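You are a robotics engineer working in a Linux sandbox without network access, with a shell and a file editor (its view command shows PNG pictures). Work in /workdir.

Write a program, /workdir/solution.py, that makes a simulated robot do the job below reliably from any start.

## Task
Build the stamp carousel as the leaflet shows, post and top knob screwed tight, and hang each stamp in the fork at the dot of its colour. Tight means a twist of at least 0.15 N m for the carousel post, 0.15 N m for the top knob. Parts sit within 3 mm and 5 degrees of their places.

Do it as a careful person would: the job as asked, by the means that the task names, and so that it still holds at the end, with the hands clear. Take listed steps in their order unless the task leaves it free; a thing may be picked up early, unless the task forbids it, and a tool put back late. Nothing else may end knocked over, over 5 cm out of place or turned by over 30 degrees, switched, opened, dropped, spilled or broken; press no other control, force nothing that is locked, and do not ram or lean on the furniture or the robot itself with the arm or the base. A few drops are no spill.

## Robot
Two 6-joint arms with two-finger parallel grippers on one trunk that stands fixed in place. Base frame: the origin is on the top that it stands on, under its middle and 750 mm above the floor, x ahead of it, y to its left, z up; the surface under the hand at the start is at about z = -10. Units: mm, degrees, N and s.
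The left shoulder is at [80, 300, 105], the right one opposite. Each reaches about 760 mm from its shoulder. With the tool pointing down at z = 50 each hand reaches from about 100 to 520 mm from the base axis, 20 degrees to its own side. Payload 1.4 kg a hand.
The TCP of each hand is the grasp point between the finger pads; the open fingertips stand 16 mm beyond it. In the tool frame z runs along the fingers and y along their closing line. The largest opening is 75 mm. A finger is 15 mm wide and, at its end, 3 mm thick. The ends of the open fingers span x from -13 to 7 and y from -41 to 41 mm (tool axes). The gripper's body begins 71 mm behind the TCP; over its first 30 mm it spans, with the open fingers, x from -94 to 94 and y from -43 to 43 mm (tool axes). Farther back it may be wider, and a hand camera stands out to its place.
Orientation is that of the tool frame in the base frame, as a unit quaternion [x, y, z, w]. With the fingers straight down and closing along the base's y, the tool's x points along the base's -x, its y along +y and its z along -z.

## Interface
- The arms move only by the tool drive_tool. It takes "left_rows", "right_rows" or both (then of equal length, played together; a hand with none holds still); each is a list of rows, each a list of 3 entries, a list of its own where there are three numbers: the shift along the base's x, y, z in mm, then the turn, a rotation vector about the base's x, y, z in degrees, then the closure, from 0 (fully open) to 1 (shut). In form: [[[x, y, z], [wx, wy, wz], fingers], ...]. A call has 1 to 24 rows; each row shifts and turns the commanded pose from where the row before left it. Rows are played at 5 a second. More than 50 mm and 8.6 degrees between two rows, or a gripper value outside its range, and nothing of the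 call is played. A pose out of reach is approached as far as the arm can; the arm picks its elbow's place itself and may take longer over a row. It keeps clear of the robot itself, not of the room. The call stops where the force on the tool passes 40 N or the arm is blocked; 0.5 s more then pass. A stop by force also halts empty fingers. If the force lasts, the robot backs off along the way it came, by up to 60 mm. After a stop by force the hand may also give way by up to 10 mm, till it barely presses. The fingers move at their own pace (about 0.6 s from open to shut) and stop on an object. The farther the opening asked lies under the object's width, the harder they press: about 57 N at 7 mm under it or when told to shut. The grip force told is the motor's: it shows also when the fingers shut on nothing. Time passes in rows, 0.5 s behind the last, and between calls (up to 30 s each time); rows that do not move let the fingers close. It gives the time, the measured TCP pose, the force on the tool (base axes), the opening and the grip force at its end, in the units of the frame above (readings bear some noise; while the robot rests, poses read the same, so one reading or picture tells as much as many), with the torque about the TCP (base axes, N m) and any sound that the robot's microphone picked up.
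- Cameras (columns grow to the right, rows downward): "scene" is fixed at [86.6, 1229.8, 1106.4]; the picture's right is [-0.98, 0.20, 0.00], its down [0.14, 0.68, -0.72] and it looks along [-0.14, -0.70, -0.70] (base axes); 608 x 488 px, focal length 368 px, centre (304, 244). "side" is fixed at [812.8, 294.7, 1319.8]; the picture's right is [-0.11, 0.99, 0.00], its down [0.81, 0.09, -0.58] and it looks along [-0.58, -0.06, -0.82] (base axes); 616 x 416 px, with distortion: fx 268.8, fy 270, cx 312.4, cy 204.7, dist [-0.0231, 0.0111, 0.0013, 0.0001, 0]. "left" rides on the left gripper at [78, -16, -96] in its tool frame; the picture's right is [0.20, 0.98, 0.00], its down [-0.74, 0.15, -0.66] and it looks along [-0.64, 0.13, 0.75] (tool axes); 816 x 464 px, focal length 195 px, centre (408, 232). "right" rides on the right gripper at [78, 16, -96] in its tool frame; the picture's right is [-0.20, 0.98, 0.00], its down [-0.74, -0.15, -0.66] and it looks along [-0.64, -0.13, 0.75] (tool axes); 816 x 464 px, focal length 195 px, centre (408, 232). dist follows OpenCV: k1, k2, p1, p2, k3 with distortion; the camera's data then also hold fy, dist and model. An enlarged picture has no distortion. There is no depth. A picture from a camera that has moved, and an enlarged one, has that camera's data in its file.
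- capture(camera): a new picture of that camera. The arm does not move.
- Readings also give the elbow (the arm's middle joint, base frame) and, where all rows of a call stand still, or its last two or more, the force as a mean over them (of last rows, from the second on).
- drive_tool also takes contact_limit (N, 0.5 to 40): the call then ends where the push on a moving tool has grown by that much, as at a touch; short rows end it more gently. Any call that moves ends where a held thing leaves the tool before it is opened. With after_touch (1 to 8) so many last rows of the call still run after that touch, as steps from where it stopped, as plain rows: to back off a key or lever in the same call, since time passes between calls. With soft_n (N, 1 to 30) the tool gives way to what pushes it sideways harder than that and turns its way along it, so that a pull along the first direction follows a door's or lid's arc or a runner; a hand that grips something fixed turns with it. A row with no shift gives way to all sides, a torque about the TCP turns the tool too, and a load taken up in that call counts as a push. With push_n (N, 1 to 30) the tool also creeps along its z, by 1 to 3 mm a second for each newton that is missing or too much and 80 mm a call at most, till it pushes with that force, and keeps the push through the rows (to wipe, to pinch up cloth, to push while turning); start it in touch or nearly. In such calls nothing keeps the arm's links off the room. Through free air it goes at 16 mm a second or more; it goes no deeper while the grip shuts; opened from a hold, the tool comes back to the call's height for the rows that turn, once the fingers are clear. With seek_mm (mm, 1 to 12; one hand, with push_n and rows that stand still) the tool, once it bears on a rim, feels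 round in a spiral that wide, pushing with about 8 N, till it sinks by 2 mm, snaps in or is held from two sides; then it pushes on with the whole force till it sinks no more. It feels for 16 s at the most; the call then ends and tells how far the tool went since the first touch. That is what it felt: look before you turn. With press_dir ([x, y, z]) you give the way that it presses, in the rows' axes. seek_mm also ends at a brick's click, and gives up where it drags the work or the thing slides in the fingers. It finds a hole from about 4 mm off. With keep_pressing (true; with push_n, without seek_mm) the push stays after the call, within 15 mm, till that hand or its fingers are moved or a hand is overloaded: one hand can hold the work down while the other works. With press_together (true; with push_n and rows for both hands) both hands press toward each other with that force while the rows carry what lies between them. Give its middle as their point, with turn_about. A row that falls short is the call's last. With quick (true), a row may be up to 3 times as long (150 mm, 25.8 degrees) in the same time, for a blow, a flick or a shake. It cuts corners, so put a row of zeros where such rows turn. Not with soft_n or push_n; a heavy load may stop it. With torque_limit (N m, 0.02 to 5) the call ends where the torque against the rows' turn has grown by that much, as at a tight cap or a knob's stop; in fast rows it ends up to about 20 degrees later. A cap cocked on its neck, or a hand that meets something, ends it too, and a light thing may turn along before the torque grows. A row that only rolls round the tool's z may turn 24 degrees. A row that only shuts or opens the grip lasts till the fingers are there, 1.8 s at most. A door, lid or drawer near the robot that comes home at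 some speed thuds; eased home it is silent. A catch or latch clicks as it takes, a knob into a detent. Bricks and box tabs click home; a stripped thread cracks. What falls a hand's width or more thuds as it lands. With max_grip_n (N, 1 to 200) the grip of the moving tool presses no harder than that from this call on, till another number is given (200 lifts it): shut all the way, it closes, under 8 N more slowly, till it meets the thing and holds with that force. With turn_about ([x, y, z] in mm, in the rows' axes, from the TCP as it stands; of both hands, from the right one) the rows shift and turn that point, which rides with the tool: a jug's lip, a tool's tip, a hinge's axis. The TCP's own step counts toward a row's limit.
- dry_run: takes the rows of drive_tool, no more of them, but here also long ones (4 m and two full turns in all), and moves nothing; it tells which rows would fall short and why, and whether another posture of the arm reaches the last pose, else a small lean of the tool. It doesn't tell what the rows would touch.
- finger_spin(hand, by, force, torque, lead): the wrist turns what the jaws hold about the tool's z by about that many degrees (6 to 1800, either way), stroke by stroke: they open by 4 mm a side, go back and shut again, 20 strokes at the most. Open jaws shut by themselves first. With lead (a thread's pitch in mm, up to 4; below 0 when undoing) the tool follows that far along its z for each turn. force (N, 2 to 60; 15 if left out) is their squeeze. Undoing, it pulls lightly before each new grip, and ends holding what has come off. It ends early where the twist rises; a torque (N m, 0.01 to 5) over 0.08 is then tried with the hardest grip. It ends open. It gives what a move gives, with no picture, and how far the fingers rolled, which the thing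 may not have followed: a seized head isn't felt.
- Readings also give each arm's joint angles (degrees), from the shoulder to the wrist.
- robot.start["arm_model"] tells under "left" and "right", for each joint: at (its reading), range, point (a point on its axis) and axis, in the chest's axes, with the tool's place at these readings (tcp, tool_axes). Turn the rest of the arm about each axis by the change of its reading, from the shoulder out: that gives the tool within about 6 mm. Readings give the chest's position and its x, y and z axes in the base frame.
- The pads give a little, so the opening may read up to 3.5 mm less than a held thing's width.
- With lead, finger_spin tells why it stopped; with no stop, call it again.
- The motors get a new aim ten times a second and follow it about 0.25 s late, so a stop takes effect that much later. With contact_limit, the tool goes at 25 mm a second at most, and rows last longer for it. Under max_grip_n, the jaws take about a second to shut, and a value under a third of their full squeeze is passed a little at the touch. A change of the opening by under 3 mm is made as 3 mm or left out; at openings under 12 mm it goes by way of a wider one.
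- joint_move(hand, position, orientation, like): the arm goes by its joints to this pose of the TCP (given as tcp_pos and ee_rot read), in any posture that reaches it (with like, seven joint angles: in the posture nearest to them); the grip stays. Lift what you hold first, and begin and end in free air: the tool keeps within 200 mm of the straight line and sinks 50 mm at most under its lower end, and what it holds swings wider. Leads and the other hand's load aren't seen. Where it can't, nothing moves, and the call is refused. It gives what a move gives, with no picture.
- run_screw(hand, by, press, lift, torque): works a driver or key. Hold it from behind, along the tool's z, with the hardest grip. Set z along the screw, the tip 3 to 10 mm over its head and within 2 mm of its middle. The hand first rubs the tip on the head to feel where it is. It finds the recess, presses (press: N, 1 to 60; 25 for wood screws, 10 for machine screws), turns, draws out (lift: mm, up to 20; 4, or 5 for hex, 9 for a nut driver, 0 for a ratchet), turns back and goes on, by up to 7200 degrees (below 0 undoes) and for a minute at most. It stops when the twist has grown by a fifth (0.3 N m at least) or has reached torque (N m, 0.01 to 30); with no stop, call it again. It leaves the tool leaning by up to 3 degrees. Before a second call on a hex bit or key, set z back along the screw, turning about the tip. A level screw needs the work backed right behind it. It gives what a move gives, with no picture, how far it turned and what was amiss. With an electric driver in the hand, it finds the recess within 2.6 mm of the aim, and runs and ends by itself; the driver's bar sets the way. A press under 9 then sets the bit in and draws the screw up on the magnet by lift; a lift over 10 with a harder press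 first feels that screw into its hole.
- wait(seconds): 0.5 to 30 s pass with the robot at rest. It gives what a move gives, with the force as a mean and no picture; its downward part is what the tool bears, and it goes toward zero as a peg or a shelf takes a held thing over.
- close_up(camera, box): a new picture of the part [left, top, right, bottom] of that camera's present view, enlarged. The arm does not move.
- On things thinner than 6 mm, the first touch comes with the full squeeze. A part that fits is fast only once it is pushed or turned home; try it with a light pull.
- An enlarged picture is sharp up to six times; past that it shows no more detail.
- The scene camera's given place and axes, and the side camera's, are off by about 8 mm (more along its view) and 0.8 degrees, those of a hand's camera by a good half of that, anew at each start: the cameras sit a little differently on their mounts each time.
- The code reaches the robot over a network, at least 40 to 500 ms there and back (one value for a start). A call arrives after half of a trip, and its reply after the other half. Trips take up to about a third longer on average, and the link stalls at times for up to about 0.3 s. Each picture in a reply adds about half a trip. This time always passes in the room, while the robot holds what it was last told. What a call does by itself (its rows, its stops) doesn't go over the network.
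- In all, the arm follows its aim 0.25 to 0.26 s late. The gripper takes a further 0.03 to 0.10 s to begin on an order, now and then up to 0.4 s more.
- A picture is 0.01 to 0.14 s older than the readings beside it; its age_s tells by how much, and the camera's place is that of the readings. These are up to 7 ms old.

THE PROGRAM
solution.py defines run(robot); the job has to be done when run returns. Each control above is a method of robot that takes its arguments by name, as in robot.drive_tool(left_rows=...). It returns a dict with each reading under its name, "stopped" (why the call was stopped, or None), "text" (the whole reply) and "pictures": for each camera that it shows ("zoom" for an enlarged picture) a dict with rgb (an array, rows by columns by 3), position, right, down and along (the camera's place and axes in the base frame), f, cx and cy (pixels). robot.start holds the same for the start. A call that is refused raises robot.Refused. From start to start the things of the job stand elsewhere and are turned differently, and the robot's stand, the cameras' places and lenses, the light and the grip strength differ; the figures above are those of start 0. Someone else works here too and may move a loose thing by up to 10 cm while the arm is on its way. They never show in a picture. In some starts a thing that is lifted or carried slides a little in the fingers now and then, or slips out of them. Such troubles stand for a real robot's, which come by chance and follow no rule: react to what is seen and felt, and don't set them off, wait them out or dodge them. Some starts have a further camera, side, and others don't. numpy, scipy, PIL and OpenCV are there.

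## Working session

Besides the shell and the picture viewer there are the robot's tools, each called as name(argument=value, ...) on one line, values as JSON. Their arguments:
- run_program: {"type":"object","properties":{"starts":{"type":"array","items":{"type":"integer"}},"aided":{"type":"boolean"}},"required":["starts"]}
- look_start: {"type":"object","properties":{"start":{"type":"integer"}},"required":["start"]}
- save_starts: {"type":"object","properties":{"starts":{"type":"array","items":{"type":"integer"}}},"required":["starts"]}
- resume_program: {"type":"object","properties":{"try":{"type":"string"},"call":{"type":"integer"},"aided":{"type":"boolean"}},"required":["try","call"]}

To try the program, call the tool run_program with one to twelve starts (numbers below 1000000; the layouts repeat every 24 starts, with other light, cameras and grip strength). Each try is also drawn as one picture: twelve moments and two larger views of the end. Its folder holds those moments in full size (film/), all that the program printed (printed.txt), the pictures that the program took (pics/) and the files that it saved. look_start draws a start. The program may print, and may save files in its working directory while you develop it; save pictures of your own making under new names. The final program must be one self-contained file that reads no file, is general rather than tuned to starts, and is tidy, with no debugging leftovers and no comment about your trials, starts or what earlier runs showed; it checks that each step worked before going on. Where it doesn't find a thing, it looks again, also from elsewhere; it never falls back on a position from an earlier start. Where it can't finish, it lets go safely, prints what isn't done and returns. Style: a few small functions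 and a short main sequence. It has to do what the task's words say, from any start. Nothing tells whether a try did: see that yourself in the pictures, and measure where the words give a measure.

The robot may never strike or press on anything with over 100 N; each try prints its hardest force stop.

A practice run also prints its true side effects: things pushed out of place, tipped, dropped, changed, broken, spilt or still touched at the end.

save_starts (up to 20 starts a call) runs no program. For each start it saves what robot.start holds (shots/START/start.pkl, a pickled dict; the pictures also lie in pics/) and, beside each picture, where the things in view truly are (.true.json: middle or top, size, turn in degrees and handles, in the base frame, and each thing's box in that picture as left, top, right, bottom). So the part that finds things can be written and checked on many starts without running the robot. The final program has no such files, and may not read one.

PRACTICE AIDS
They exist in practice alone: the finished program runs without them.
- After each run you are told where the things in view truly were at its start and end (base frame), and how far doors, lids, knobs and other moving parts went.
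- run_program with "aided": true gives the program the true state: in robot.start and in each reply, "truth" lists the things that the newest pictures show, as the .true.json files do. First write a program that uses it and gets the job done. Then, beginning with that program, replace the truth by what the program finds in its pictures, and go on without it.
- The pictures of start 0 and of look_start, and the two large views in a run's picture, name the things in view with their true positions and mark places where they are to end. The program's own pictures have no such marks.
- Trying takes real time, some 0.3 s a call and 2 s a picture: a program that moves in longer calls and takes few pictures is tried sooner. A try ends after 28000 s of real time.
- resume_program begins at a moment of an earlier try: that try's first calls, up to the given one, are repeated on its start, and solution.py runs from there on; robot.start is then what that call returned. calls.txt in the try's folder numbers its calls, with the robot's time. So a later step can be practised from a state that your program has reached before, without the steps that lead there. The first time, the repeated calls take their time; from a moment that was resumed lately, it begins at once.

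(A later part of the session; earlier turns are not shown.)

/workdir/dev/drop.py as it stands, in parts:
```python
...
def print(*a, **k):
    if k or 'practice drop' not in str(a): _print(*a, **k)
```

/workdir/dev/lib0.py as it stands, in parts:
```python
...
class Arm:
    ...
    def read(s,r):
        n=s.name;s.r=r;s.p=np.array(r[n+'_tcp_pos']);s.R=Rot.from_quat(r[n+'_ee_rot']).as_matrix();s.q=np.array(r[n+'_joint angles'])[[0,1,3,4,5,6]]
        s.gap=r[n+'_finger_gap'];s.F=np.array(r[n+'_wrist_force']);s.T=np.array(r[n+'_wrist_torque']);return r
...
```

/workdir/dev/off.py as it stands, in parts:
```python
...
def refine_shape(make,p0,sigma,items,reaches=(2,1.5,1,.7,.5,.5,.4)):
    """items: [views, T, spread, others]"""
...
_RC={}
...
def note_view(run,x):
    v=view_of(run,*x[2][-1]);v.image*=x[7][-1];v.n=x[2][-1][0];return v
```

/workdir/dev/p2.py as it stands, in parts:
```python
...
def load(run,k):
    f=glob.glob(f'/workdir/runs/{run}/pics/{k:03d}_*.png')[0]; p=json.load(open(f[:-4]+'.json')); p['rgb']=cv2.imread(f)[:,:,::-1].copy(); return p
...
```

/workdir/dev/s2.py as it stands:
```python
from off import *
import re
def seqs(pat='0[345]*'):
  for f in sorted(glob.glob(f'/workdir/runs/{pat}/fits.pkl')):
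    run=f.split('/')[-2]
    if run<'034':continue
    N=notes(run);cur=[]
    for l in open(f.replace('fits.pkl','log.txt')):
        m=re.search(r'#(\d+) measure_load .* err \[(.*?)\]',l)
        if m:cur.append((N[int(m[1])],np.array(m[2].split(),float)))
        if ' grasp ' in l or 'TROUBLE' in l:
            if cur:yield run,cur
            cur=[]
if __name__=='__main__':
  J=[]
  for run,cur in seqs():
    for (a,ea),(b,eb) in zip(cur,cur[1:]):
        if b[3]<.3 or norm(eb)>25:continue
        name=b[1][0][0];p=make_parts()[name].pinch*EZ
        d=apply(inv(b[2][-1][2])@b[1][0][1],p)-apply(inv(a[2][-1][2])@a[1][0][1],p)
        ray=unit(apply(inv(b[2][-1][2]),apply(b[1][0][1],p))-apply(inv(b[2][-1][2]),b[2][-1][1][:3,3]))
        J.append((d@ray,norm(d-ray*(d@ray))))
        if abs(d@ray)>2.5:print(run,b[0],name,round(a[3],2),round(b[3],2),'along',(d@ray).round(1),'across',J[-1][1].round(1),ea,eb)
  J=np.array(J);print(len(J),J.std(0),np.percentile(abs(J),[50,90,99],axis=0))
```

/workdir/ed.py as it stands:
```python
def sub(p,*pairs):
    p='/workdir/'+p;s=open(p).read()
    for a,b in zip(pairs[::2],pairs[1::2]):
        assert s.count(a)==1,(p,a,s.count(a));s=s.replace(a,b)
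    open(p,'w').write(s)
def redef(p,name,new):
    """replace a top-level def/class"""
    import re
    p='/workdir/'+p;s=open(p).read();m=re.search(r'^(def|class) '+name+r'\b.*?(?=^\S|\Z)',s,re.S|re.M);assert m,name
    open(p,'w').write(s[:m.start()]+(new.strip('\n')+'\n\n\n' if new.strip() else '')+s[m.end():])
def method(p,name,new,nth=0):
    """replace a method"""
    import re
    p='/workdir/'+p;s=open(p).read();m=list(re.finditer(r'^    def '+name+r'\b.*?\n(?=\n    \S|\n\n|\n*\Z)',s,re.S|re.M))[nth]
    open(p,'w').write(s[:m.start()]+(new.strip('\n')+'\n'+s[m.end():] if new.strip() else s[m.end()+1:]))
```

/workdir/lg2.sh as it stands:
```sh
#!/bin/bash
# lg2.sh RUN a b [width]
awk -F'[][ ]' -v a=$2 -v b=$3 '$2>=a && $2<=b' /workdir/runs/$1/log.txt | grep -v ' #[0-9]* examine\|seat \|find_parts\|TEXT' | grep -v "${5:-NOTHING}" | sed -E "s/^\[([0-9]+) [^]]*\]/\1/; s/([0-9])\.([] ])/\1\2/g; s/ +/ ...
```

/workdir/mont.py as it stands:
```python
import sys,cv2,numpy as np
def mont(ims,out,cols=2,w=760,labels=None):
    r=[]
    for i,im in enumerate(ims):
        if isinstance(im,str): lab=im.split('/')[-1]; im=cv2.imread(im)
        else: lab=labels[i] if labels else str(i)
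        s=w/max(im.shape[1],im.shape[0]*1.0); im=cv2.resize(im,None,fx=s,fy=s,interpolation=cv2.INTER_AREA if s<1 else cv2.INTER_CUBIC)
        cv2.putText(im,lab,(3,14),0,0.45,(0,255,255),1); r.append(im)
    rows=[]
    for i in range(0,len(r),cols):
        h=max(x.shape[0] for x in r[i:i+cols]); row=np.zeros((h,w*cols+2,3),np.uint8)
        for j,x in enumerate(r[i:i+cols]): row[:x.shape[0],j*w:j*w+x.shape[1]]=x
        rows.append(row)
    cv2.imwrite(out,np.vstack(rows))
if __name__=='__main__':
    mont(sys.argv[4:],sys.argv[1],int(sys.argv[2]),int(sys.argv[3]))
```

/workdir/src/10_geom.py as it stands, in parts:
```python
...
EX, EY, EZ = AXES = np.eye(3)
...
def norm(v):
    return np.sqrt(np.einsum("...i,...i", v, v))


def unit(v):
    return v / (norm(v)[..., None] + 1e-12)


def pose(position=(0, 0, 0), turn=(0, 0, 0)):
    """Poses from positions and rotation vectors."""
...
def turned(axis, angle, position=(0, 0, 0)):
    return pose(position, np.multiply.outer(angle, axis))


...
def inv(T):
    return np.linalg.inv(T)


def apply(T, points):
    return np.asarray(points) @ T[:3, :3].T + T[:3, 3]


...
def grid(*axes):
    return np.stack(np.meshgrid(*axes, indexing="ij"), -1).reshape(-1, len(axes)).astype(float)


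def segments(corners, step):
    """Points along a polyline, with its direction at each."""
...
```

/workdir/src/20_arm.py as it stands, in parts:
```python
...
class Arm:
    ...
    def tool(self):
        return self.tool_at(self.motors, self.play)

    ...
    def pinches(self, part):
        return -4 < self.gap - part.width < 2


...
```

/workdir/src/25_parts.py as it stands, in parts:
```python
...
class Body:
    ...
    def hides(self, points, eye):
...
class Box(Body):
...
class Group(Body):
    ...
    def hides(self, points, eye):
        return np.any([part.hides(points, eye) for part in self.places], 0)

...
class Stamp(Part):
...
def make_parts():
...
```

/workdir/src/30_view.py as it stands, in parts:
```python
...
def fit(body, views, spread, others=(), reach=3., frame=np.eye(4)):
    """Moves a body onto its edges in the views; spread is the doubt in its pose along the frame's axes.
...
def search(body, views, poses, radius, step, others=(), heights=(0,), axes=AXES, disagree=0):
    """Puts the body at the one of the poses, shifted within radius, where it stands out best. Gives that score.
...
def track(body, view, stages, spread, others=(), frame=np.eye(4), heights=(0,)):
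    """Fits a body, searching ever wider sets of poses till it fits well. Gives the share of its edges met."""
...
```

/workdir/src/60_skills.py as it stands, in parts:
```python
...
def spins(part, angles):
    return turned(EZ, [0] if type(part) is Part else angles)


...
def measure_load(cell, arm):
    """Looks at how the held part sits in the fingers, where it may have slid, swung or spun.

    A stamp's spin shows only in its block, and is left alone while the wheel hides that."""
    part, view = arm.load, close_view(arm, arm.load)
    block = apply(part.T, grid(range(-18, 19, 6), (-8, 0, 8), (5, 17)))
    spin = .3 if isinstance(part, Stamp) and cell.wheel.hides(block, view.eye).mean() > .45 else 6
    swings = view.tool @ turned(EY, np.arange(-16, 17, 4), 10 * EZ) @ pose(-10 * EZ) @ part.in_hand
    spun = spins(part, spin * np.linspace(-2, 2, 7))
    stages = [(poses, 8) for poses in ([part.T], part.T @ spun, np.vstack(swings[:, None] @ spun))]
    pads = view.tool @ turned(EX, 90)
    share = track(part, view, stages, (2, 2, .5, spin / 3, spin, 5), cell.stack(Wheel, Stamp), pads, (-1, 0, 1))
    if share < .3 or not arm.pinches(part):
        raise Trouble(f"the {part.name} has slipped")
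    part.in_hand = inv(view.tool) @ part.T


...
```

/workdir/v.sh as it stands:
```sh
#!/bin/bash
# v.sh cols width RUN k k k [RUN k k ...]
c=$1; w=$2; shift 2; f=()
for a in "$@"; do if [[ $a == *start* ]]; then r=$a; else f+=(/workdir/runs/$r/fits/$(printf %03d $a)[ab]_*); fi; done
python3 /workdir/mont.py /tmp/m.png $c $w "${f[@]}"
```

```bash
cd /workdir/dev; cat > s3.py <<'EOF'
from s2 import *
import off
def core(part,view,others,var):
    wheel=next((o for o in others if o.name=='wheel'),None)
    block = apply(part.T, grid(range(-18, 19, 6), (-8, 0, 8), (5, 17)))
    spin = .3 if isinstance(part, Stamp) and wheel and wheel.hides(block, view.eye).mean() > .45 else 6
    swings = view.tool @ turned(EY, np.arange(-16, 17, 4), 10 * EZ) @ pose(-10 * EZ) @ part.in_hand
    spun = spins(part, spin * np.linspace(-2, 2, 7))
    stages = [(poses, 8) for poses in ([part.T], part.T @ spun, np.vstack(swings[:, None] @ spun))]
    pads = view.tool @ turned(EX, 90);spread=(2, 2, .5, spin / 3, spin, 5)
    if var>=1:stages=[([part.T],1.5)]+stages
    share=track(part, view, stages, spread, others, pads, (-1, 0, 1))
    if var>=2:
        best=share,part.T;T=part.T
        for d in (-5,):
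            part.T=pose(d*unit(apply(T,part.pinch*EZ)-view.eye))@T
            s=fit(part,[view],spread,others,2.5,pads)[0]
            if s>best[0]:best=s,part.T
        share,part.T=best
    return share
def replay(run,cur,V):
    out={v:[] for v in V};name=cur[0][0][1][0][0];P={v:make_parts()[name] for v in V};last=None
    for x,e in cur:
        view=note_view(run,x);O=make_parts();others=[]
        for n,T in x[4]:O[n].T=T;others.append(O[n])
        for v in V:
            p=P[v]
            if last is None:p.in_hand=inv(view.tool)@x[6]
            p.T=view.tool@p.in_hand;s=core(p,view,others,v);p.in_hand=inv(view.tool)@p.T
            m=p.middle-apply(x[1][0][1],p.height/2*EZ)+e
            out[v].append((x[0],s,norm(apply(p.T,p.pinch*EZ)-view.eye),m@unit(p.middle-view.eye)))
        last=x
    return out
if __name__=='__main__':
  half=int(sys.argv[1]);res=[];runs=[]
  for run,cur in seqs('05*'):
    if run not in runs:runs.append(run);off._RC.clear()
    if len(runs)%2!=half:continue
    cur=[c for c in cur if c[0][3]>.3 and norm(c[1])<25 and c[0][1][0][0]==cur[0][0][1][0][0]]
    if not cur:continue
    p=make_parts()[cur[0][0][1][0][0]]
    r=replay(run,cur,(1,2));r[0]=[(x[0],x[3],norm(apply(x[1][0][1],p.pinch*EZ)-x[2][-1][1][:3,3]),e@unit(apply(x[1][0][1],p.height/2*EZ)-x[2][-1][1][:3,3])) for x,e in cur]
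    res.append((run,p.name,r))
  pickle.dump(res,open(f'/tmp/s3_{half}.pkl','wb'))
EOF
cat > s4.py <<'EOF'
import pickle,numpy as np,sys
np.set_printoptions(precision=2,suppress=True,linewidth=200)
R=sum((pickle.load(open(f'/tmp/s3_{h}.pkl','rb')) for h in(0,1)),[])
for v in sorted(R[0][2]):
    A=[np.array(r[v]) for _,_,r in R];J=np.concatenate([np.diff(a[:,2]) for a in A]);E=np.vstack(A)
    print(v,len(E),'share',E[:,1].mean().round(3),'jumps>2.5',(abs(J)>2.5).sum(),'sd',J.std().round(2),'err mean',E[:,3].mean().round(2),'sd',E[:,3].std().round(2),'>5',(E[:,3]>5).sum(),'<-3',(E[:,3]<-3).sum())
if len(sys.argv)>1:
  v=int(sys.argv[1])
  for run,n,r in R:
    a=np.array(r[v])
    if np.ptp(a[:,2])>2.5:print(run,n,a[:,0].astype(int),a[:,1],(a[:,2]-a[0,2]).round(1),a[:,3].round())
EOF
export OMP_NUM_THREADS=1 OPENBLAS_NUM_THREADS=1; time (python3 s3.py 0 & python3 s3.py 1; wait); python3 s4.py 2
```

```text
0 1162 share 0.687 jumps>2.5 58 sd 1.75 err mean 0.98 sd 2.42 >5 54 <-3 37
1 1162 share 0.693 jumps>2.5 33 sd 1.2 err mean 0.68 sd 2.21 >5 22 <-3 47
2 1162 share 0.702 jumps>2.5 33 sd 1.27 err mean 0.45 sd 2.18 >5 18 <-3 56
050_start354 green stamp [196 197] [0.71 0.64] [ 0.  -5.1] [ 4. -0.]
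050_start354 purple stamp [487 488] [0.56 0.56] [ 0.  -6.2] [ 5. -1.]
050_start356 red stamp [218 219] [0.56 0.64] [ 0.  -4.5] [ 1. -3.]
050_start356 red stamp [222 223] [0.62 0.65] [ 0.  -5.6] [4. 2.]
050_start358 green stamp [181 182] [0.68 0.64] [ 0.  -2.5] [2. 2.]
050_start358 white stamp [273 275 277] [0.57 0.55 0.62] [ 0.  -1.3 -2.9] [ 1.  0. -1.]
050_start360 red stamp [284 285] [0.64 0.67] [ 0.  -2.7] [1. 2.]
050_start360 red stamp [288 290 292] [0.51 0.63 0.58] [ 0.  -6.4 -6. ] [4. 2. 3.]
050_start360 white stamp [360 362 364] [0.62 0.52 0.53] [ 0.  -2.1  1.2] [3. 1. 4.]
051_start342 red stamp [240 242 244] [0.62 0.62 0.62] [ 0.  -6.7 -6.3] [ 0. -2. -2.]
051_start344 white stamp [346 347] [0.54 0.57] [ 0. -4.] [3. 2.]
051_start347 red stamp [253 255] [0.59 0.5 ] [0.  2.7] [1. 4.]
051_start351 post [78 79] [0.65 0.69] [0.  3.6] [-0. -2.]
051_start364 yellow stamp [178 180 182] [0.54 0.51 0.5 ] [0.  3.6 3.6] [0. 4. 4.]
050_start353 yellow stamp [144 146 148] [0.58 0.56 0.57] [ 0.  -3.1 -2.8] [3. 0. 0.]
050_start357 post [75 76] [0.48 0.5 ] [ 0. -9.] [14.  3.]
050_start357 black stamp [387 389 391 393] [0.54 0.5  0.48 0.49] [ 0.  -1.   2.5 -0.7] [0. 0. 2. 0.]
050_start357 orange stamp [452 453] [0.66 0.56] [ 0.  -7.8] [3. 1.]
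050_start357 purple stamp [508 509] [0.6  0.65] [ 0.  -4.3] [2. 1.]
050_start359 orange stamp [255 256] [0.65 0.6 ] [ 0.  -2.7] [2. 3.]
050_start361 wheel [155 156 157 158] [0.88 0.88 0.89 0.87] [ 0.  -0.  -0.   3.2] [ 1. -1. -1. -0.]
050_start363 orange stamp [433 434] [0.61 0.64] [ 0.  -4.6] [3. 0.]
050_start363 orange stamp [439 441 443 445] [0.54 0.57 0.54 0.55] [0.  2.  2.2 4.5] [-2.  0.  0.  4.]
051_start341 red stamp [270 271] [0.66 0.59] [0.  3.7] [-0.  3.]
051_start341 orange stamp [315 316] [0.61 0.54] [ 0.  -5.2] [7. 1.]
051_start343 black stamp [263 265] [0.66 0.56] [ 0.  -4.6] [ 5. -0.]
051_start343 orange stamp [336 337] [0.57 0.66] [0. 4.] [-3.  3.]
051_start343 white stamp [397 398] [0.59 0.63] [ 0.  -2.8] [ 2. -1.]
051_start345 white stamp [401 402] [0.63 0.62] [ 0.  -4.8] [ 2. -0.]
051_start348 knob [165 166 168] [0.64 0.6  0.65] [ 0.  -2.3 -2.9] [ 4. -1. -2.]
051_start348 blue stamp [227 229] [0.53 0.58] [0.  4.2] [0. 5.]
051_start348 orange stamp [257 259 261 263] [0.62 0.56 0.54 0.5 ] [ 0.   2.9  2.2 -0.7] [-1.  5.  4.  1.]
051_start362 blue stamp [300 301] [0.73 0.43] [ 0.  -6.2] [0. 2.]
051_start362 orange stamp [359 361 363 365] [0.5  0.52 0.51 0.54] [0.  0.6 2.8 3.1] [-2. -0.  2.  2.]
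051_start362 purple stamp [414 415] [0.71 0.66] [ 0.  -4.4] [ 2. -1.]
real	4m56.669s
user	8m58.165s
sys	0m5.471s
```

```bash
cd /workdir; ./v.sh 2 760 050_start354 196 197 050_start357 452 453 051_start364 178 180
```

```text
(no output)
```

View /tmp/m.png

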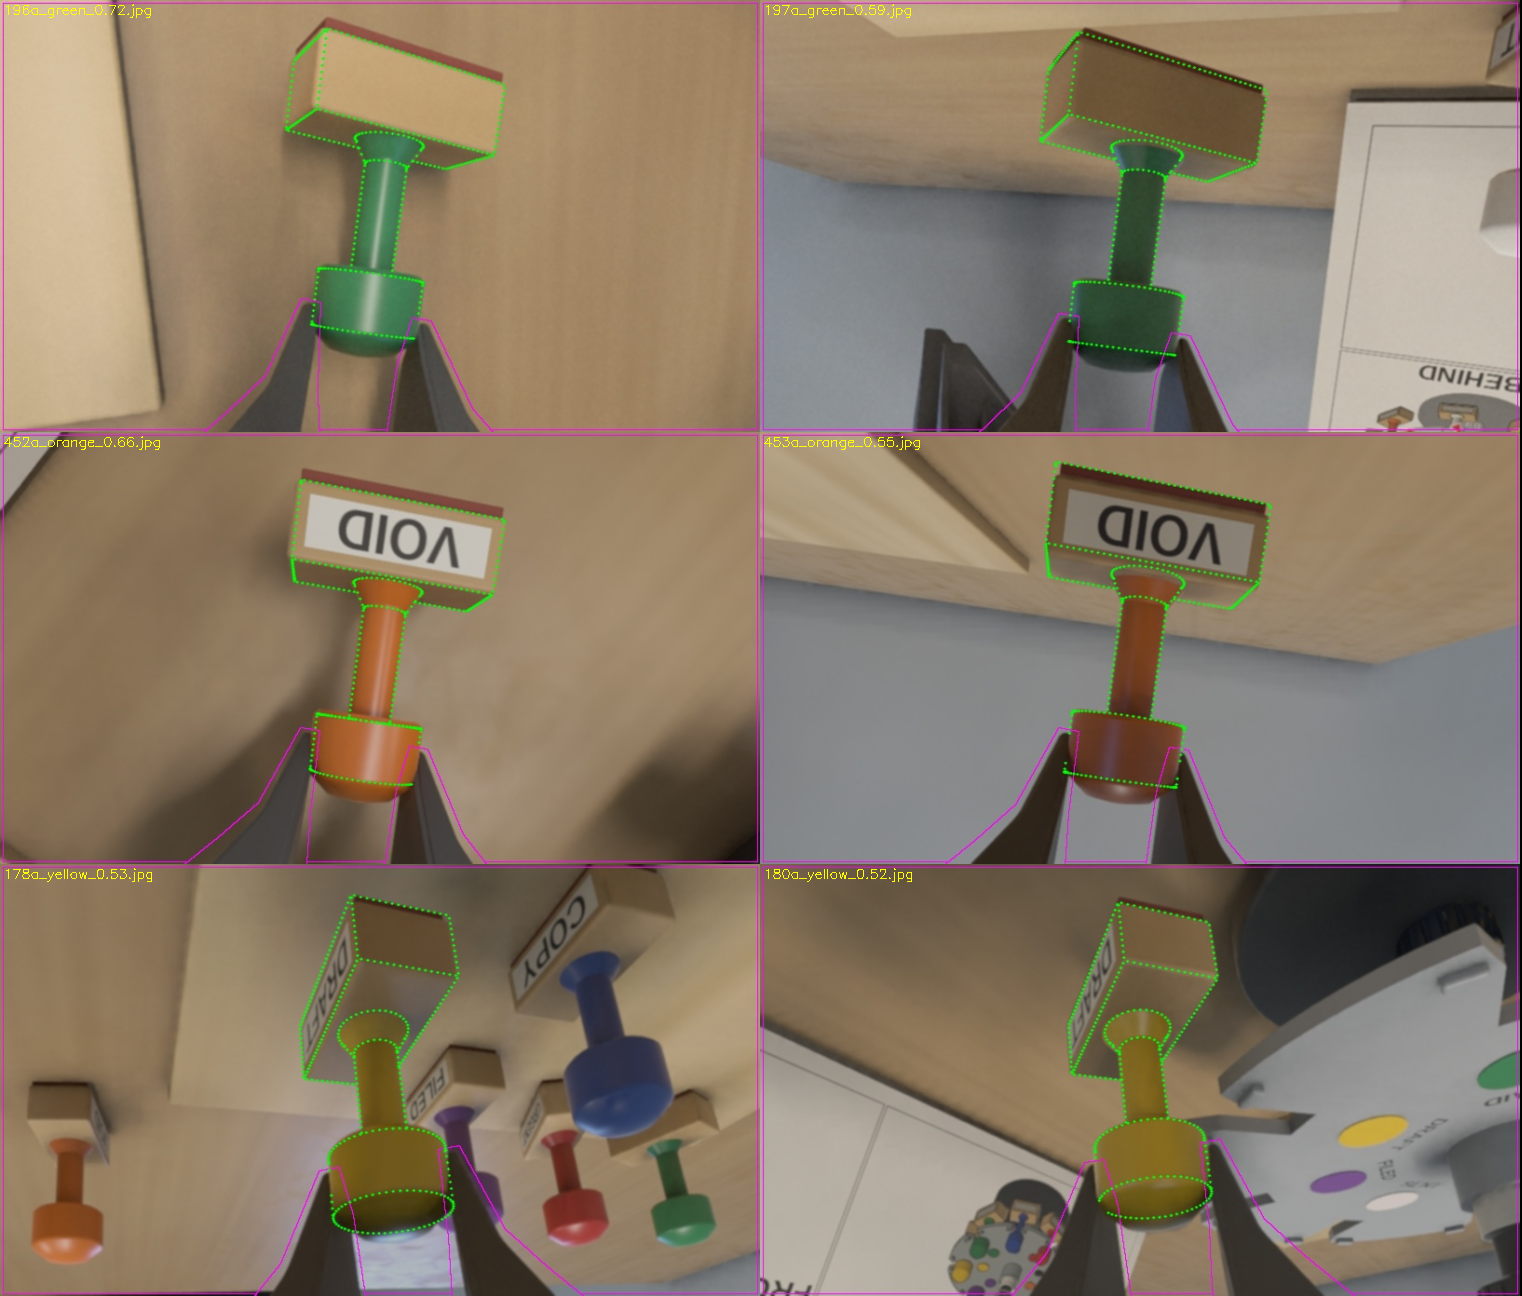

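```bash
cd /workdir/dev; cat > s5.py <<'EOF'
from s3 import *
class S2(Stamp):
    def edges(s,eye,step):return super().edges(eye,step)+[segments(grid(*s.pad.bounds.T)[[0,2,6,4,0]],step)]
items=[]
for run,cur in seqs('051*'):
    for x,e in cur:
        n,T=x[1][0]
        if 'stamp' in n and x[3]>.66 and abs(unit(apply(inv(T),x[2][-1][1][:3,3]))[2])<.65 and len(items)<40:
            items.append([[note_view(run,x)],T,(3,3,3,4,4,4),[]])
print(len(items))
def make(p):
    s=S2('red');s.pad=Box((-p[0],-p[1],p[2]),(p[0],p[1],3));s.block=Box((-20,-10,p[3]),(20,10,17.2));return s
refine_shape(make,[19.3,9.3,.5,3],[1,1,1,1],items,(1,.7,.5,.5,.4))
EOF
python3 s5.py
```

```text
9Traceback (most recent call last):
  File "/workdir/dev/s5.py", line 13, in <module>
    refine_shape(make,[19.3,9.3,.5,3],[1,1,1,1],items,(1,.7,.5,.5,.4))
    ~~~~~~~~~~~~^^^^^^^^^^^^^^^^^^^^^^^^^^^^^^^^^^^^^^^^^^^^^^^^^^^^^^
  File "/workdir/dev/off.py", line 50, in refine_shape
    views,T,spread,others=it;b=make(p);b.T=T;sh.append(fit([b],views,spread,others,reach=max(mm,.5))[0]);T=it[1]=b.T;rows=[]
                                                       ~~~^^^^^^^^^^^^^^^^^^^^^^^^^^^^^^^^^^^^^^^^^^
  File "/workdir/src/30_view.py", line 152, in fit
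    start, axes = body.T, np.kron(np.eye(2), frame[:3, :3]) / spread
                  ^^^^^^
AttributeError: 'list' object has no attribute 'T'
```

```bash
cd /workdir/dev; sed -i 's/sh.append(fit(\[b\],views/sh.append(fit(b,views/' off.py; sed -i "s/seqs('051\*')/seqs('05*')/; s/x\[3\]>.66/x[3]>.63/" s5.py; python3 s5.py
```

```text
40
shape [19.3   9.76  0.91  2.99] +- [0.02 0.02 0.01 0.01] share 0.62 40
```

```bash
cd /workdir/dev; python3 - <<'EOF'
s=open('s3.py').read()
s=s.replace("    if var>=2:\n","    if 0:\n").replace("def core(part,view,others,var):\n","""PAD=Box((-19.3,-9.6,.8),(19.3,9.6,3));_e=Stamp.edges
def core(part,view,others,var):
    Stamp.edges=_e if var<2 else lambda s,eye,step:_e(s,eye,step)+[segments(grid(*PAD.bounds.T)[[0,2,6,4,0]],step)]
""").replace("    if not cur:continue\n","    if not cur or 'stamp' not in cur[0][0][1][0][0]:continue\n")
open('s6.py','w').write(s)
EOF
export OMP_NUM_THREADS=1 OPENBLAS_NUM_THREADS=1; time (python3 s6.py 0 & python3 s6.py 1; wait); python3 s4.py 2
```

```text
0 645 share 0.621 jumps>2.5 46 sd 2.13 err mean 1.86 sd 2.24 >5 39 <-3 14
1 645 share 0.626 jumps>2.5 30 sd 1.54 err mean 1.57 sd 2.02 >5 17 <-3 18
2 645 share 0.6 jumps>2.5 25 sd 1.36 err mean 2.02 sd 2.04 >5 41 <-3 9
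050_start354 red stamp [222 224 226] [0.57 0.57 0.57] [ 0.  -2.8 -3.2] [1. 0. 0.]
050_start358 red stamp [220 222] [0.5  0.49] [0.  3.1] [1. 5.]
050_start358 black stamp [229 231 233] [0.54 0.58 0.61] [ 0.  -3.6 -2.8] [ 1. -0.  1.]
050_start360 white stamp [360 362 364] [0.42 0.44 0.48] [0.  2.8 2.8] [3. 4. 4.]
051_start342 red stamp [240 242 244] [0.57 0.53 0.54] [ 0.  -3.8 -4.7] [ 0.  1. -1.]
051_start342 orange stamp [264 266 268] [0.53 0.6  0.63] [ 0.  -4.8 -4.3] [5. 3. 1.]
051_start344 white stamp [346 347] [0.49 0.58] [ 0.  -2.9] [5. 5.]
051_start347 blue stamp [223 225 227] [0.56 0.63 0.57] [0.  0.7 3.6] [0. 1. 4.]
051_start349 white stamp [239 240] [0.56 0.57] [0.  2.6] [1. 5.]
051_start349 white stamp [243 244] [0.53 0.6 ] [ 0.  -5.2] [ 3. -2.]
051_start364 red stamp [223 225 227] [0.62 0.57 0.58] [ 0.  -2.7 -2.9] [ 0. -2. -2.]
050_start357 green stamp [198 200 202] [0.57 0.48 0.54] [0.  5.3 5.4] [0. 6. 7.]
050_start357 black stamp [387 389 391 393] [0.47 0.51 0.52 0.5 ] [0.  4.3 4.5 4.6] [1. 6. 5. 5.]
050_start357 orange stamp [452 453] [0.67 0.62] [ 0.  -4.4] [3. 5.]
050_start357 purple stamp [508 509] [0.55 0.54] [ 0.  -2.9] [2. 3.]
050_start359 white stamp [305 306] [0.55 0.55] [ 0.  -3.4] [-1. -2.]
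050_start363 red stamp [339 340] [0.51 0.47] [0.  3.2] [1. 2.]
050_start363 orange stamp [433 434] [0.6  0.59] [ 0.  -4.2] [3. 1.]
051_start341 orange stamp [315 316] [0.57 0.49] [ 0.  -4.9] [7. 1.]
051_start343 blue stamp [240 242] [0.53 0.42] [0.  4.8] [2. 3.]
051_start343 orange stamp [336 337] [0.44 0.61] [0.  5.9] [ 1. 10.]
051_start343 white stamp [393 394] [0.53 0.46] [0.  3.8] [-3.  1.]
051_start343 white stamp [397 398] [0.55 0.57] [ 0.  -5.5] [ 4. -1.]
051_start350 white stamp [255 257 259] [0.53 0.62 0.6 ] [0.  3.  2.3] [0. 4. 5.]
051_start362 red stamp [341 343] [0.54 0.59] [ 0.  -2.9] [ 1. -3.]
real	5m15.391s
user	9m42.308s
sys	0m2.240s
```

```bash
cd /workdir; cat > /tmp/e.py <<'EOF'
from ed import *
sub('src/60_skills.py','''    stages = [(poses, 8) for poses in ([part.T], part.T @ spun, np.vstack(swings[:, None] @ spun))]
''','''    stages = [([part.T], 1.5), ([part.T], 8), (part.T @ spun, 8), (np.vstack(swings[:, None] @ spun), 8)]
''','''    if share < .3 or not arm.pinches(part):''','''    if share < .34 or not arm.pinches(part):''')
EOF
PYTHONPATH=/workdir python3 /tmp/e.py; ./lg2.sh 051_start343 0 99999 200 rock | grep -A12 '#259 '; grep -h "measure_load" runs/0{34,36,43,48,50,51}*/log.txt | awk '{for(i=1;i<=NF;i++) if($i=="at" && $(i-1)<0.42) print}' | sed -E 's/ +/ /g' | cut -c1-170
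```

```text
1153 #259 measure_load black stamp 0.63 at [337.5 18.5 49.6] lean 101.5 moved [1.9 -5.1 -4.5 -1.2 -0.5 2.2] err [2 -4 -1] y1 t103
1156 #260 measure_load black stamp 0.74 at [295.8 305.6 51] lean 104.3 moved [-0 0 0.8 -0.8 0.3 -0.1] err [-0 5 -3] y-1 t104
1163 #261 refit black stamp 0.70 at [296.7 301.3 24.2] lean 103.5 moved [1.6 -4.9 -0.1 -0.3 -0.2 -1.4] err [-0 -1 1] y-1 t103
1163 grasp fetch left 62 180 cost 26
1165 #262 refit black stamp 0.66 at [297.1 299.5 18.9] lean 103.1 moved [0.5 -1.8 -5.3 0.4 -0.1 1.4] err [-1 -3 -4] y0 t103
1182 #263 measure_load black stamp 0.66 at [291.7 294.2 35.6] lean 104.3 moved [-1.1 0.2 -0.7 -0.4 0.3 -0.2] err [-0 -3 -4] y2 t104
1191 #264 refit_stack wheel 0.37 at [369.6 169.7 82.5] lean 3.1 moved [-1.1 -1.8 -0.1 0 0.3 0.2] err [-3 -2 3] y0 t4
1192 #265 measure_load black stamp 0.48 at [422.6 258.7 52] lean 2.9 moved [-1.5 1.3 -0.3 1 0.7 0.5] err [2 -3 -2] y-0 t5
1196 #266 refit_stack wheel 0.42 at [371.9 166.1 82.3] lean 3.3 moved [2.3 -3.6 -0.2 -0.7 0.2 0.7] err [-0 -5 3] y-3 t4
1199 #267 refit_stack wheel 0.35 at [371.8 166.3 81.6] lean 2.7 moved [-0.1 0.2 -0.7 0.6 0.4 1.2] err [-0 -5 2] y-2 t4
1199 TROUBLE the carousel is not where it was ['run,build,attempt,install,hang,steer,refit_stack']
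1199 BEGIN recover black stamp
1206 #268 measure_load black stamp 0.59 at [453 318.6 33.5] lean 3.3 moved [1.6 0 0.3 -0.8 -2.9 1] err [3 -1 -3] y-0 t5
[104 262s cpu62] #45 measure_load post 0.37 at [515.7 76. 35. ] lean 96.9 moved [ 8.5 -1.7 -4.9 -0.1 0.1 0.7] err [ 9. -1. -1.] y-0 t97
[103 268s cpu63] #49 measure_load post 0.38 at [593.1 152.1 29.8] lean 2.5 moved [-4.4 0.8 -9.2 0.3 2. 0.3] err [-3. -2. 10.] y0 t1
[541 1471s cpu73] #124 measure_load blue stamp 0.38 at [ 277.2 -231.5 24.8] lean 1.5 moved [ 2. -1.2 -2.4 0.8 -1.3 -0.7] err [-1. -3. -4.] y-1 t1
[171 373s cpu59] #57 measure_load post 0.36 at [513.5 124.6 35. ] lean 91.8 moved [ 3.3 -3.8 -4.6 -0.1 0.4 0.7] err [ 1. -6. 1.] y0 t91
[888 2348s cpu166] #203 measure_load red stamp 0.41 at [422.1 266. 35.9] lean 29.4 moved [-24.2 8.2 9.4 8.5 27.1 -1.1] err [ 5. -2. -3.] y1 t38
[260 582s cpu98] #76 measure_load post 0.38 at [345. 366. 28.1] lean 0.3 moved [ 0.2 -0.2 -0.3 -0.1 -0.1 -0. ] err [ 2. -2. -12.] y-0 t2
[1734 4288s cpu285] #348 measure_load red stamp 0.36 at [305.2 288.8 21.7] lean 1.4 moved [ 2.3 1.4 -7.4 0.5 -0.6 0.9] err [ 3. 1. -12.] y-3 t2
[1099 2679s cpu160] #213 measure_load yellow stamp 0.32 at [ 282. -170.3 45.9] lean 88.0 moved [ 0.8 4.3 0.6 0.6 0.3 -0.4] err [-2. 5. 2.] y-1 t88
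[1045 2943s cpu189] #246 measure_load green stamp 0.32 at [409.8 331.5 46.2] lean 97.7 moved [ 0.1 0.1 -6.2 -2.9 2.5 0.6] err [-1. -5. 8.] y-1 t52
[1059 2992s cpu193] #247 measure_load green stamp 0.28 at [233.7 365.9 33.7] lean 7.2 moved [-1.1 -4.6 11.3 -7.6 1.4 1.7] err [-8. -6. -1.] y3 t69
[663 1649s cpu121] #157 measure_load knob 0.39 at [426.8 339.7 43.8] lean 61.7 moved [ 1.3 -0. -2.8 0.3 -0.8 5.8] err [ 2. 2. -1.] y-0 t63
[946 2439s cpu141] #204 measure_load blue stamp 0.41 at [295.6 139. 48.2] lean 1.0 moved [ 0.9 0.1 -0.1 -0.7 0.1 1.5] err [ 1. 2. -1.] y1 t2
[168 491s cpu177] #76 measure_load post 0.41 at [548.5 74.1 44.8] lean 97.0 moved [ 2.6 2.3 0.9 0.2 -0.3 0.2] err [5. 7. 5.] y-0 t96
```

```bash
cd /workdir; ./v.sh 2 760 051_start343 264 266
```

```text
(no output)
```

View /tmp/m.png

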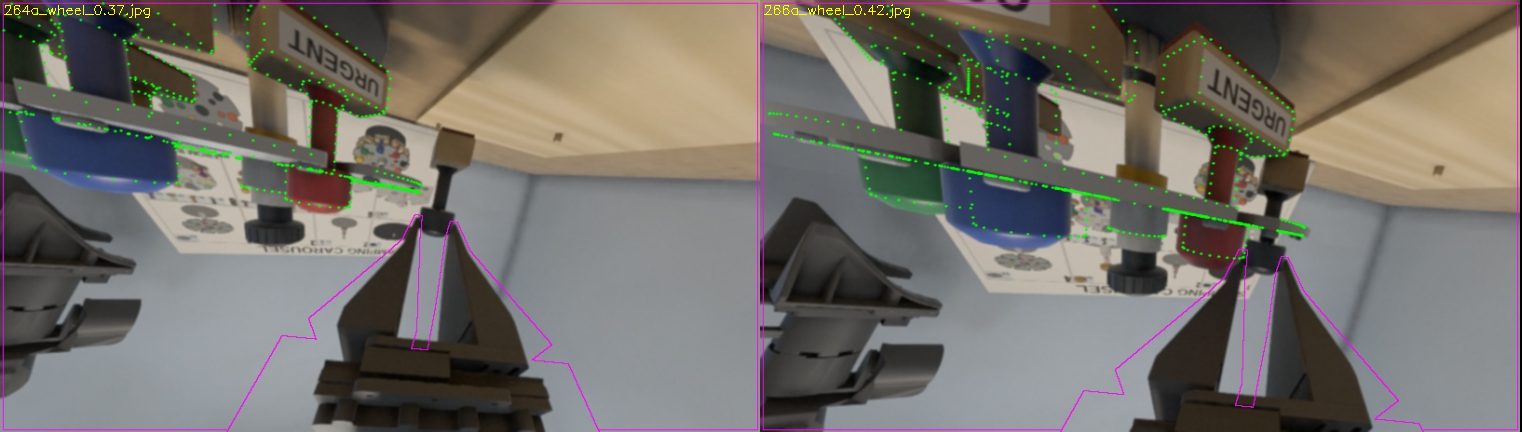

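```bash
cd /workdir/dev; cat > s7.py <<'EOF'
import glob,re,collections
S=collections.defaultdict(list)
for f in sorted(glob.glob('/workdir/runs/0[345]*/log.txt')):
    run=f.split('/')[-2]
    if run<'034':continue
    g=None
    for l in open(f):
        if 'BEGIN install' in l:part=l.split('install')[1].strip();g=None
        m=re.search(r'grasp fetch \w+ (-?\d+)',l)
        if m:g=int(m[1]);sh=[]
        m=re.search(r'refit_stack \w+ ([\d.]+)',l)
        if m and g is not None:sh.append(float(m[1]))
        if g is not None and 'DROP' in l.upper():g=None
        if g is not None and ('TROUBLE' in l or 'DONE install' in l):
            S['stamp' if 'stamp' in part else part,g].append((run,'TROUBLE' in l and l.split('TROUBLE')[1].split('[')[0].strip(),min(sh or [1])));g=None
for k in sorted(S):print(k,len(S[k]),'minshare',min(x[2] for x in S[k]),[(x[0][:3]+'_'+x[0][9:],x[1]) for x in S[k] if x[1]])
EOF
python3 s7.py
```

```text
('collar', -70) 1 minshare 0.74 []
('collar', -12) 13 minshare 0.69 [('047_334', 'missed the collar'), ('047_334', 'missed the collar'), ('047_334', 'missed the collar'), ('048_334', 'stopped in row 5 (left hand): the held thing left the tool; the commanded pose is now the measured one'), ('051_347', 'the collar is not where it was')]
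('collar', 8) 15 minshare 0.63 [('043_329', 'stopped in row 7 (left hand): the held thing left the tool; the commanded pose is now the measured one'), ('050_353', 'stopped in row 8 (left hand): the held thing left the tool; the commanded pose is now the measured one')]
('collar', 16) 44 minshare 0.61 [('043_329', 'stopped in row 6 (left hand): the held thing left the tool; the commanded pose is now the measured one'), ('047_334', 'the collar is not where it was'), ('048_334', 'the collar is not where it was'), ('048_343', 'the collar is not where it was'), ('048_351', 'the collar is not where it was'), ('050_360', 'stopped in row 7 (left hand): the held thing left the tool; the commanded pose is now the measured one')]
('collar', 32) 2 minshare 0.64 [('047_334', 'missed the collar')]
('collar', 40) 1 minshare 1 [('047_334', 'missed the collar')]
('knob', -40) 3 minshare 0.88 []
('knob', -25) 1 minshare 0.9 [('034_43', 'missed the knob')]
('knob', -12) 15 minshare 0.84 [('051_362', 'out of reach')]
('knob', 8) 1 minshare 0.92 []
('knob', 16) 29 minshare 0.86 [('036_236', 'the knob is not where it was')]
('knob', 24) 4 minshare 0.86 []
('knob', 32) 6 minshare 0.83 [('048_347', 'the knob is not where it was')]
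('knob', 40) 1 minshare 0.83 []
('knob', 48) 3 minshare 0.81 []
('knob', 55) 1 minshare 1 [('036_235', 'the knob is not where it was')]
('knob', 62) 1 minshare 0.77 []
('post', -55) 12 minshare 0.59 [('051_344', 'stopped in row 7 (left hand): the force on the tool passed its limit at 40 N (the readings are from after the stop); the commanded pose is now the measured one')]
('post', -40) 1 minshare 0.77 []
('post', -12) 1 minshare 0.79 []
('post', 8) 2 minshare 0.71 []
('post', 16) 16 minshare 0.57 []
('post', 24) 16 minshare 0.56 []
('post', 32) 5 minshare 0.23 [('047_334', 'the carousel is not where it was')]
('post', 40) 1 minshare 0.6 []
('post', 48) 1 minshare 1 [('050_360', 'the hand is blocked')]
('post', 55) 12 minshare 0.49 [('048_350', 'stopped in row 7 (left hand): the held thing left the tool; the commanded pose is now the measured one'), ('048_351', 'the hand is blocked'), ('051_351', 'the hand is blocked')]
('post', 62) 1 minshare 0.61 []
('spacer', 24) 46 minshare 0.84 []
('spacer', 32) 12 minshare 0.8 []
('spacer', 40) 1 minshare 0.83 []
('stamp', -12) 47 minshare 0.5 [('034_29', 'out of reach'), ('050_357', 'the orange stamp is not where it was')]
('stamp', 0) 52 minshare 0.5 []
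('stamp', 8) 195 minshare 0.47 [('034_29', 'the orange stamp is not where it was'), ('043_329', 'stopped in row 4 (left hand): the held thing left the tool; the commanded pose is now the measured one')]
('stamp', 16) 109 minshare 0.49 [('034_37', 'stopped in row 6 (left hand): the held thing left the tool; the commanded pose is now the measured one'), ('050_357', 'the black stamp is not where it was')]
('stamp', 24) 30 minshare 0.45 [('051_345', 'the red stamp does not sit right')]
('stamp', 32) 20 minshare 0.47 [('048_342', 'the white stamp does not sit right'), ('050_354', 'the purple stamp is not where it was'), ('050_356', 'the hand is blocked'), ('050_357', 'the green stamp does not sit right'), ('050_363', 'the yellow stamp does not sit right'), ('050_363', 'the white stamp does not sit right')]
('stamp', 40) 12 minshare 0.48 [('050_355', 'the white stamp does not sit right'), ('050_357', 'the white stamp does not sit right'), ('050_363', 'the red stamp is not where it was'), ('050_363', 'the orange stamp is not where it was'), ('051_345', 'the hand is blocked'), ('051_351', 'the black stamp does not sit right')]
('stamp', 48) 5 minshare 0.4 [('036_237', 'the red stamp does not sit right'), ('050_360', 'the red stamp does not sit right'), ('050_363', 'the purple stamp does not sit right'), ('051_341', 'the purple stamp does not sit right')]
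('stamp', 55) 1 minshare 1 [('051_344', 'the hand is blocked')]
('stamp', 62) 2 minshare 0.32 [('050_354', 'the carousel is not where it was'), ('051_343', 'the carousel is not where it was')]
('stamp', 70) 1 minshare 1 [('050_363', 'the hand is blocked')]
('wheel', 16) 8 minshare 0.65 []
('wheel', 24) 38 minshare 0.67 [('048_347', 'stopped in row 5 (left hand): the held thing left the tool; the commanded pose is now the measured one'), ('051_343', 'stopped in row 8 (left hand): the held thing left the tool; the commanded pose is now the measured one')]
('wheel', 32) 11 minshare 0.67 []
('wheel', 40) 4 minshare 0.39 []
```

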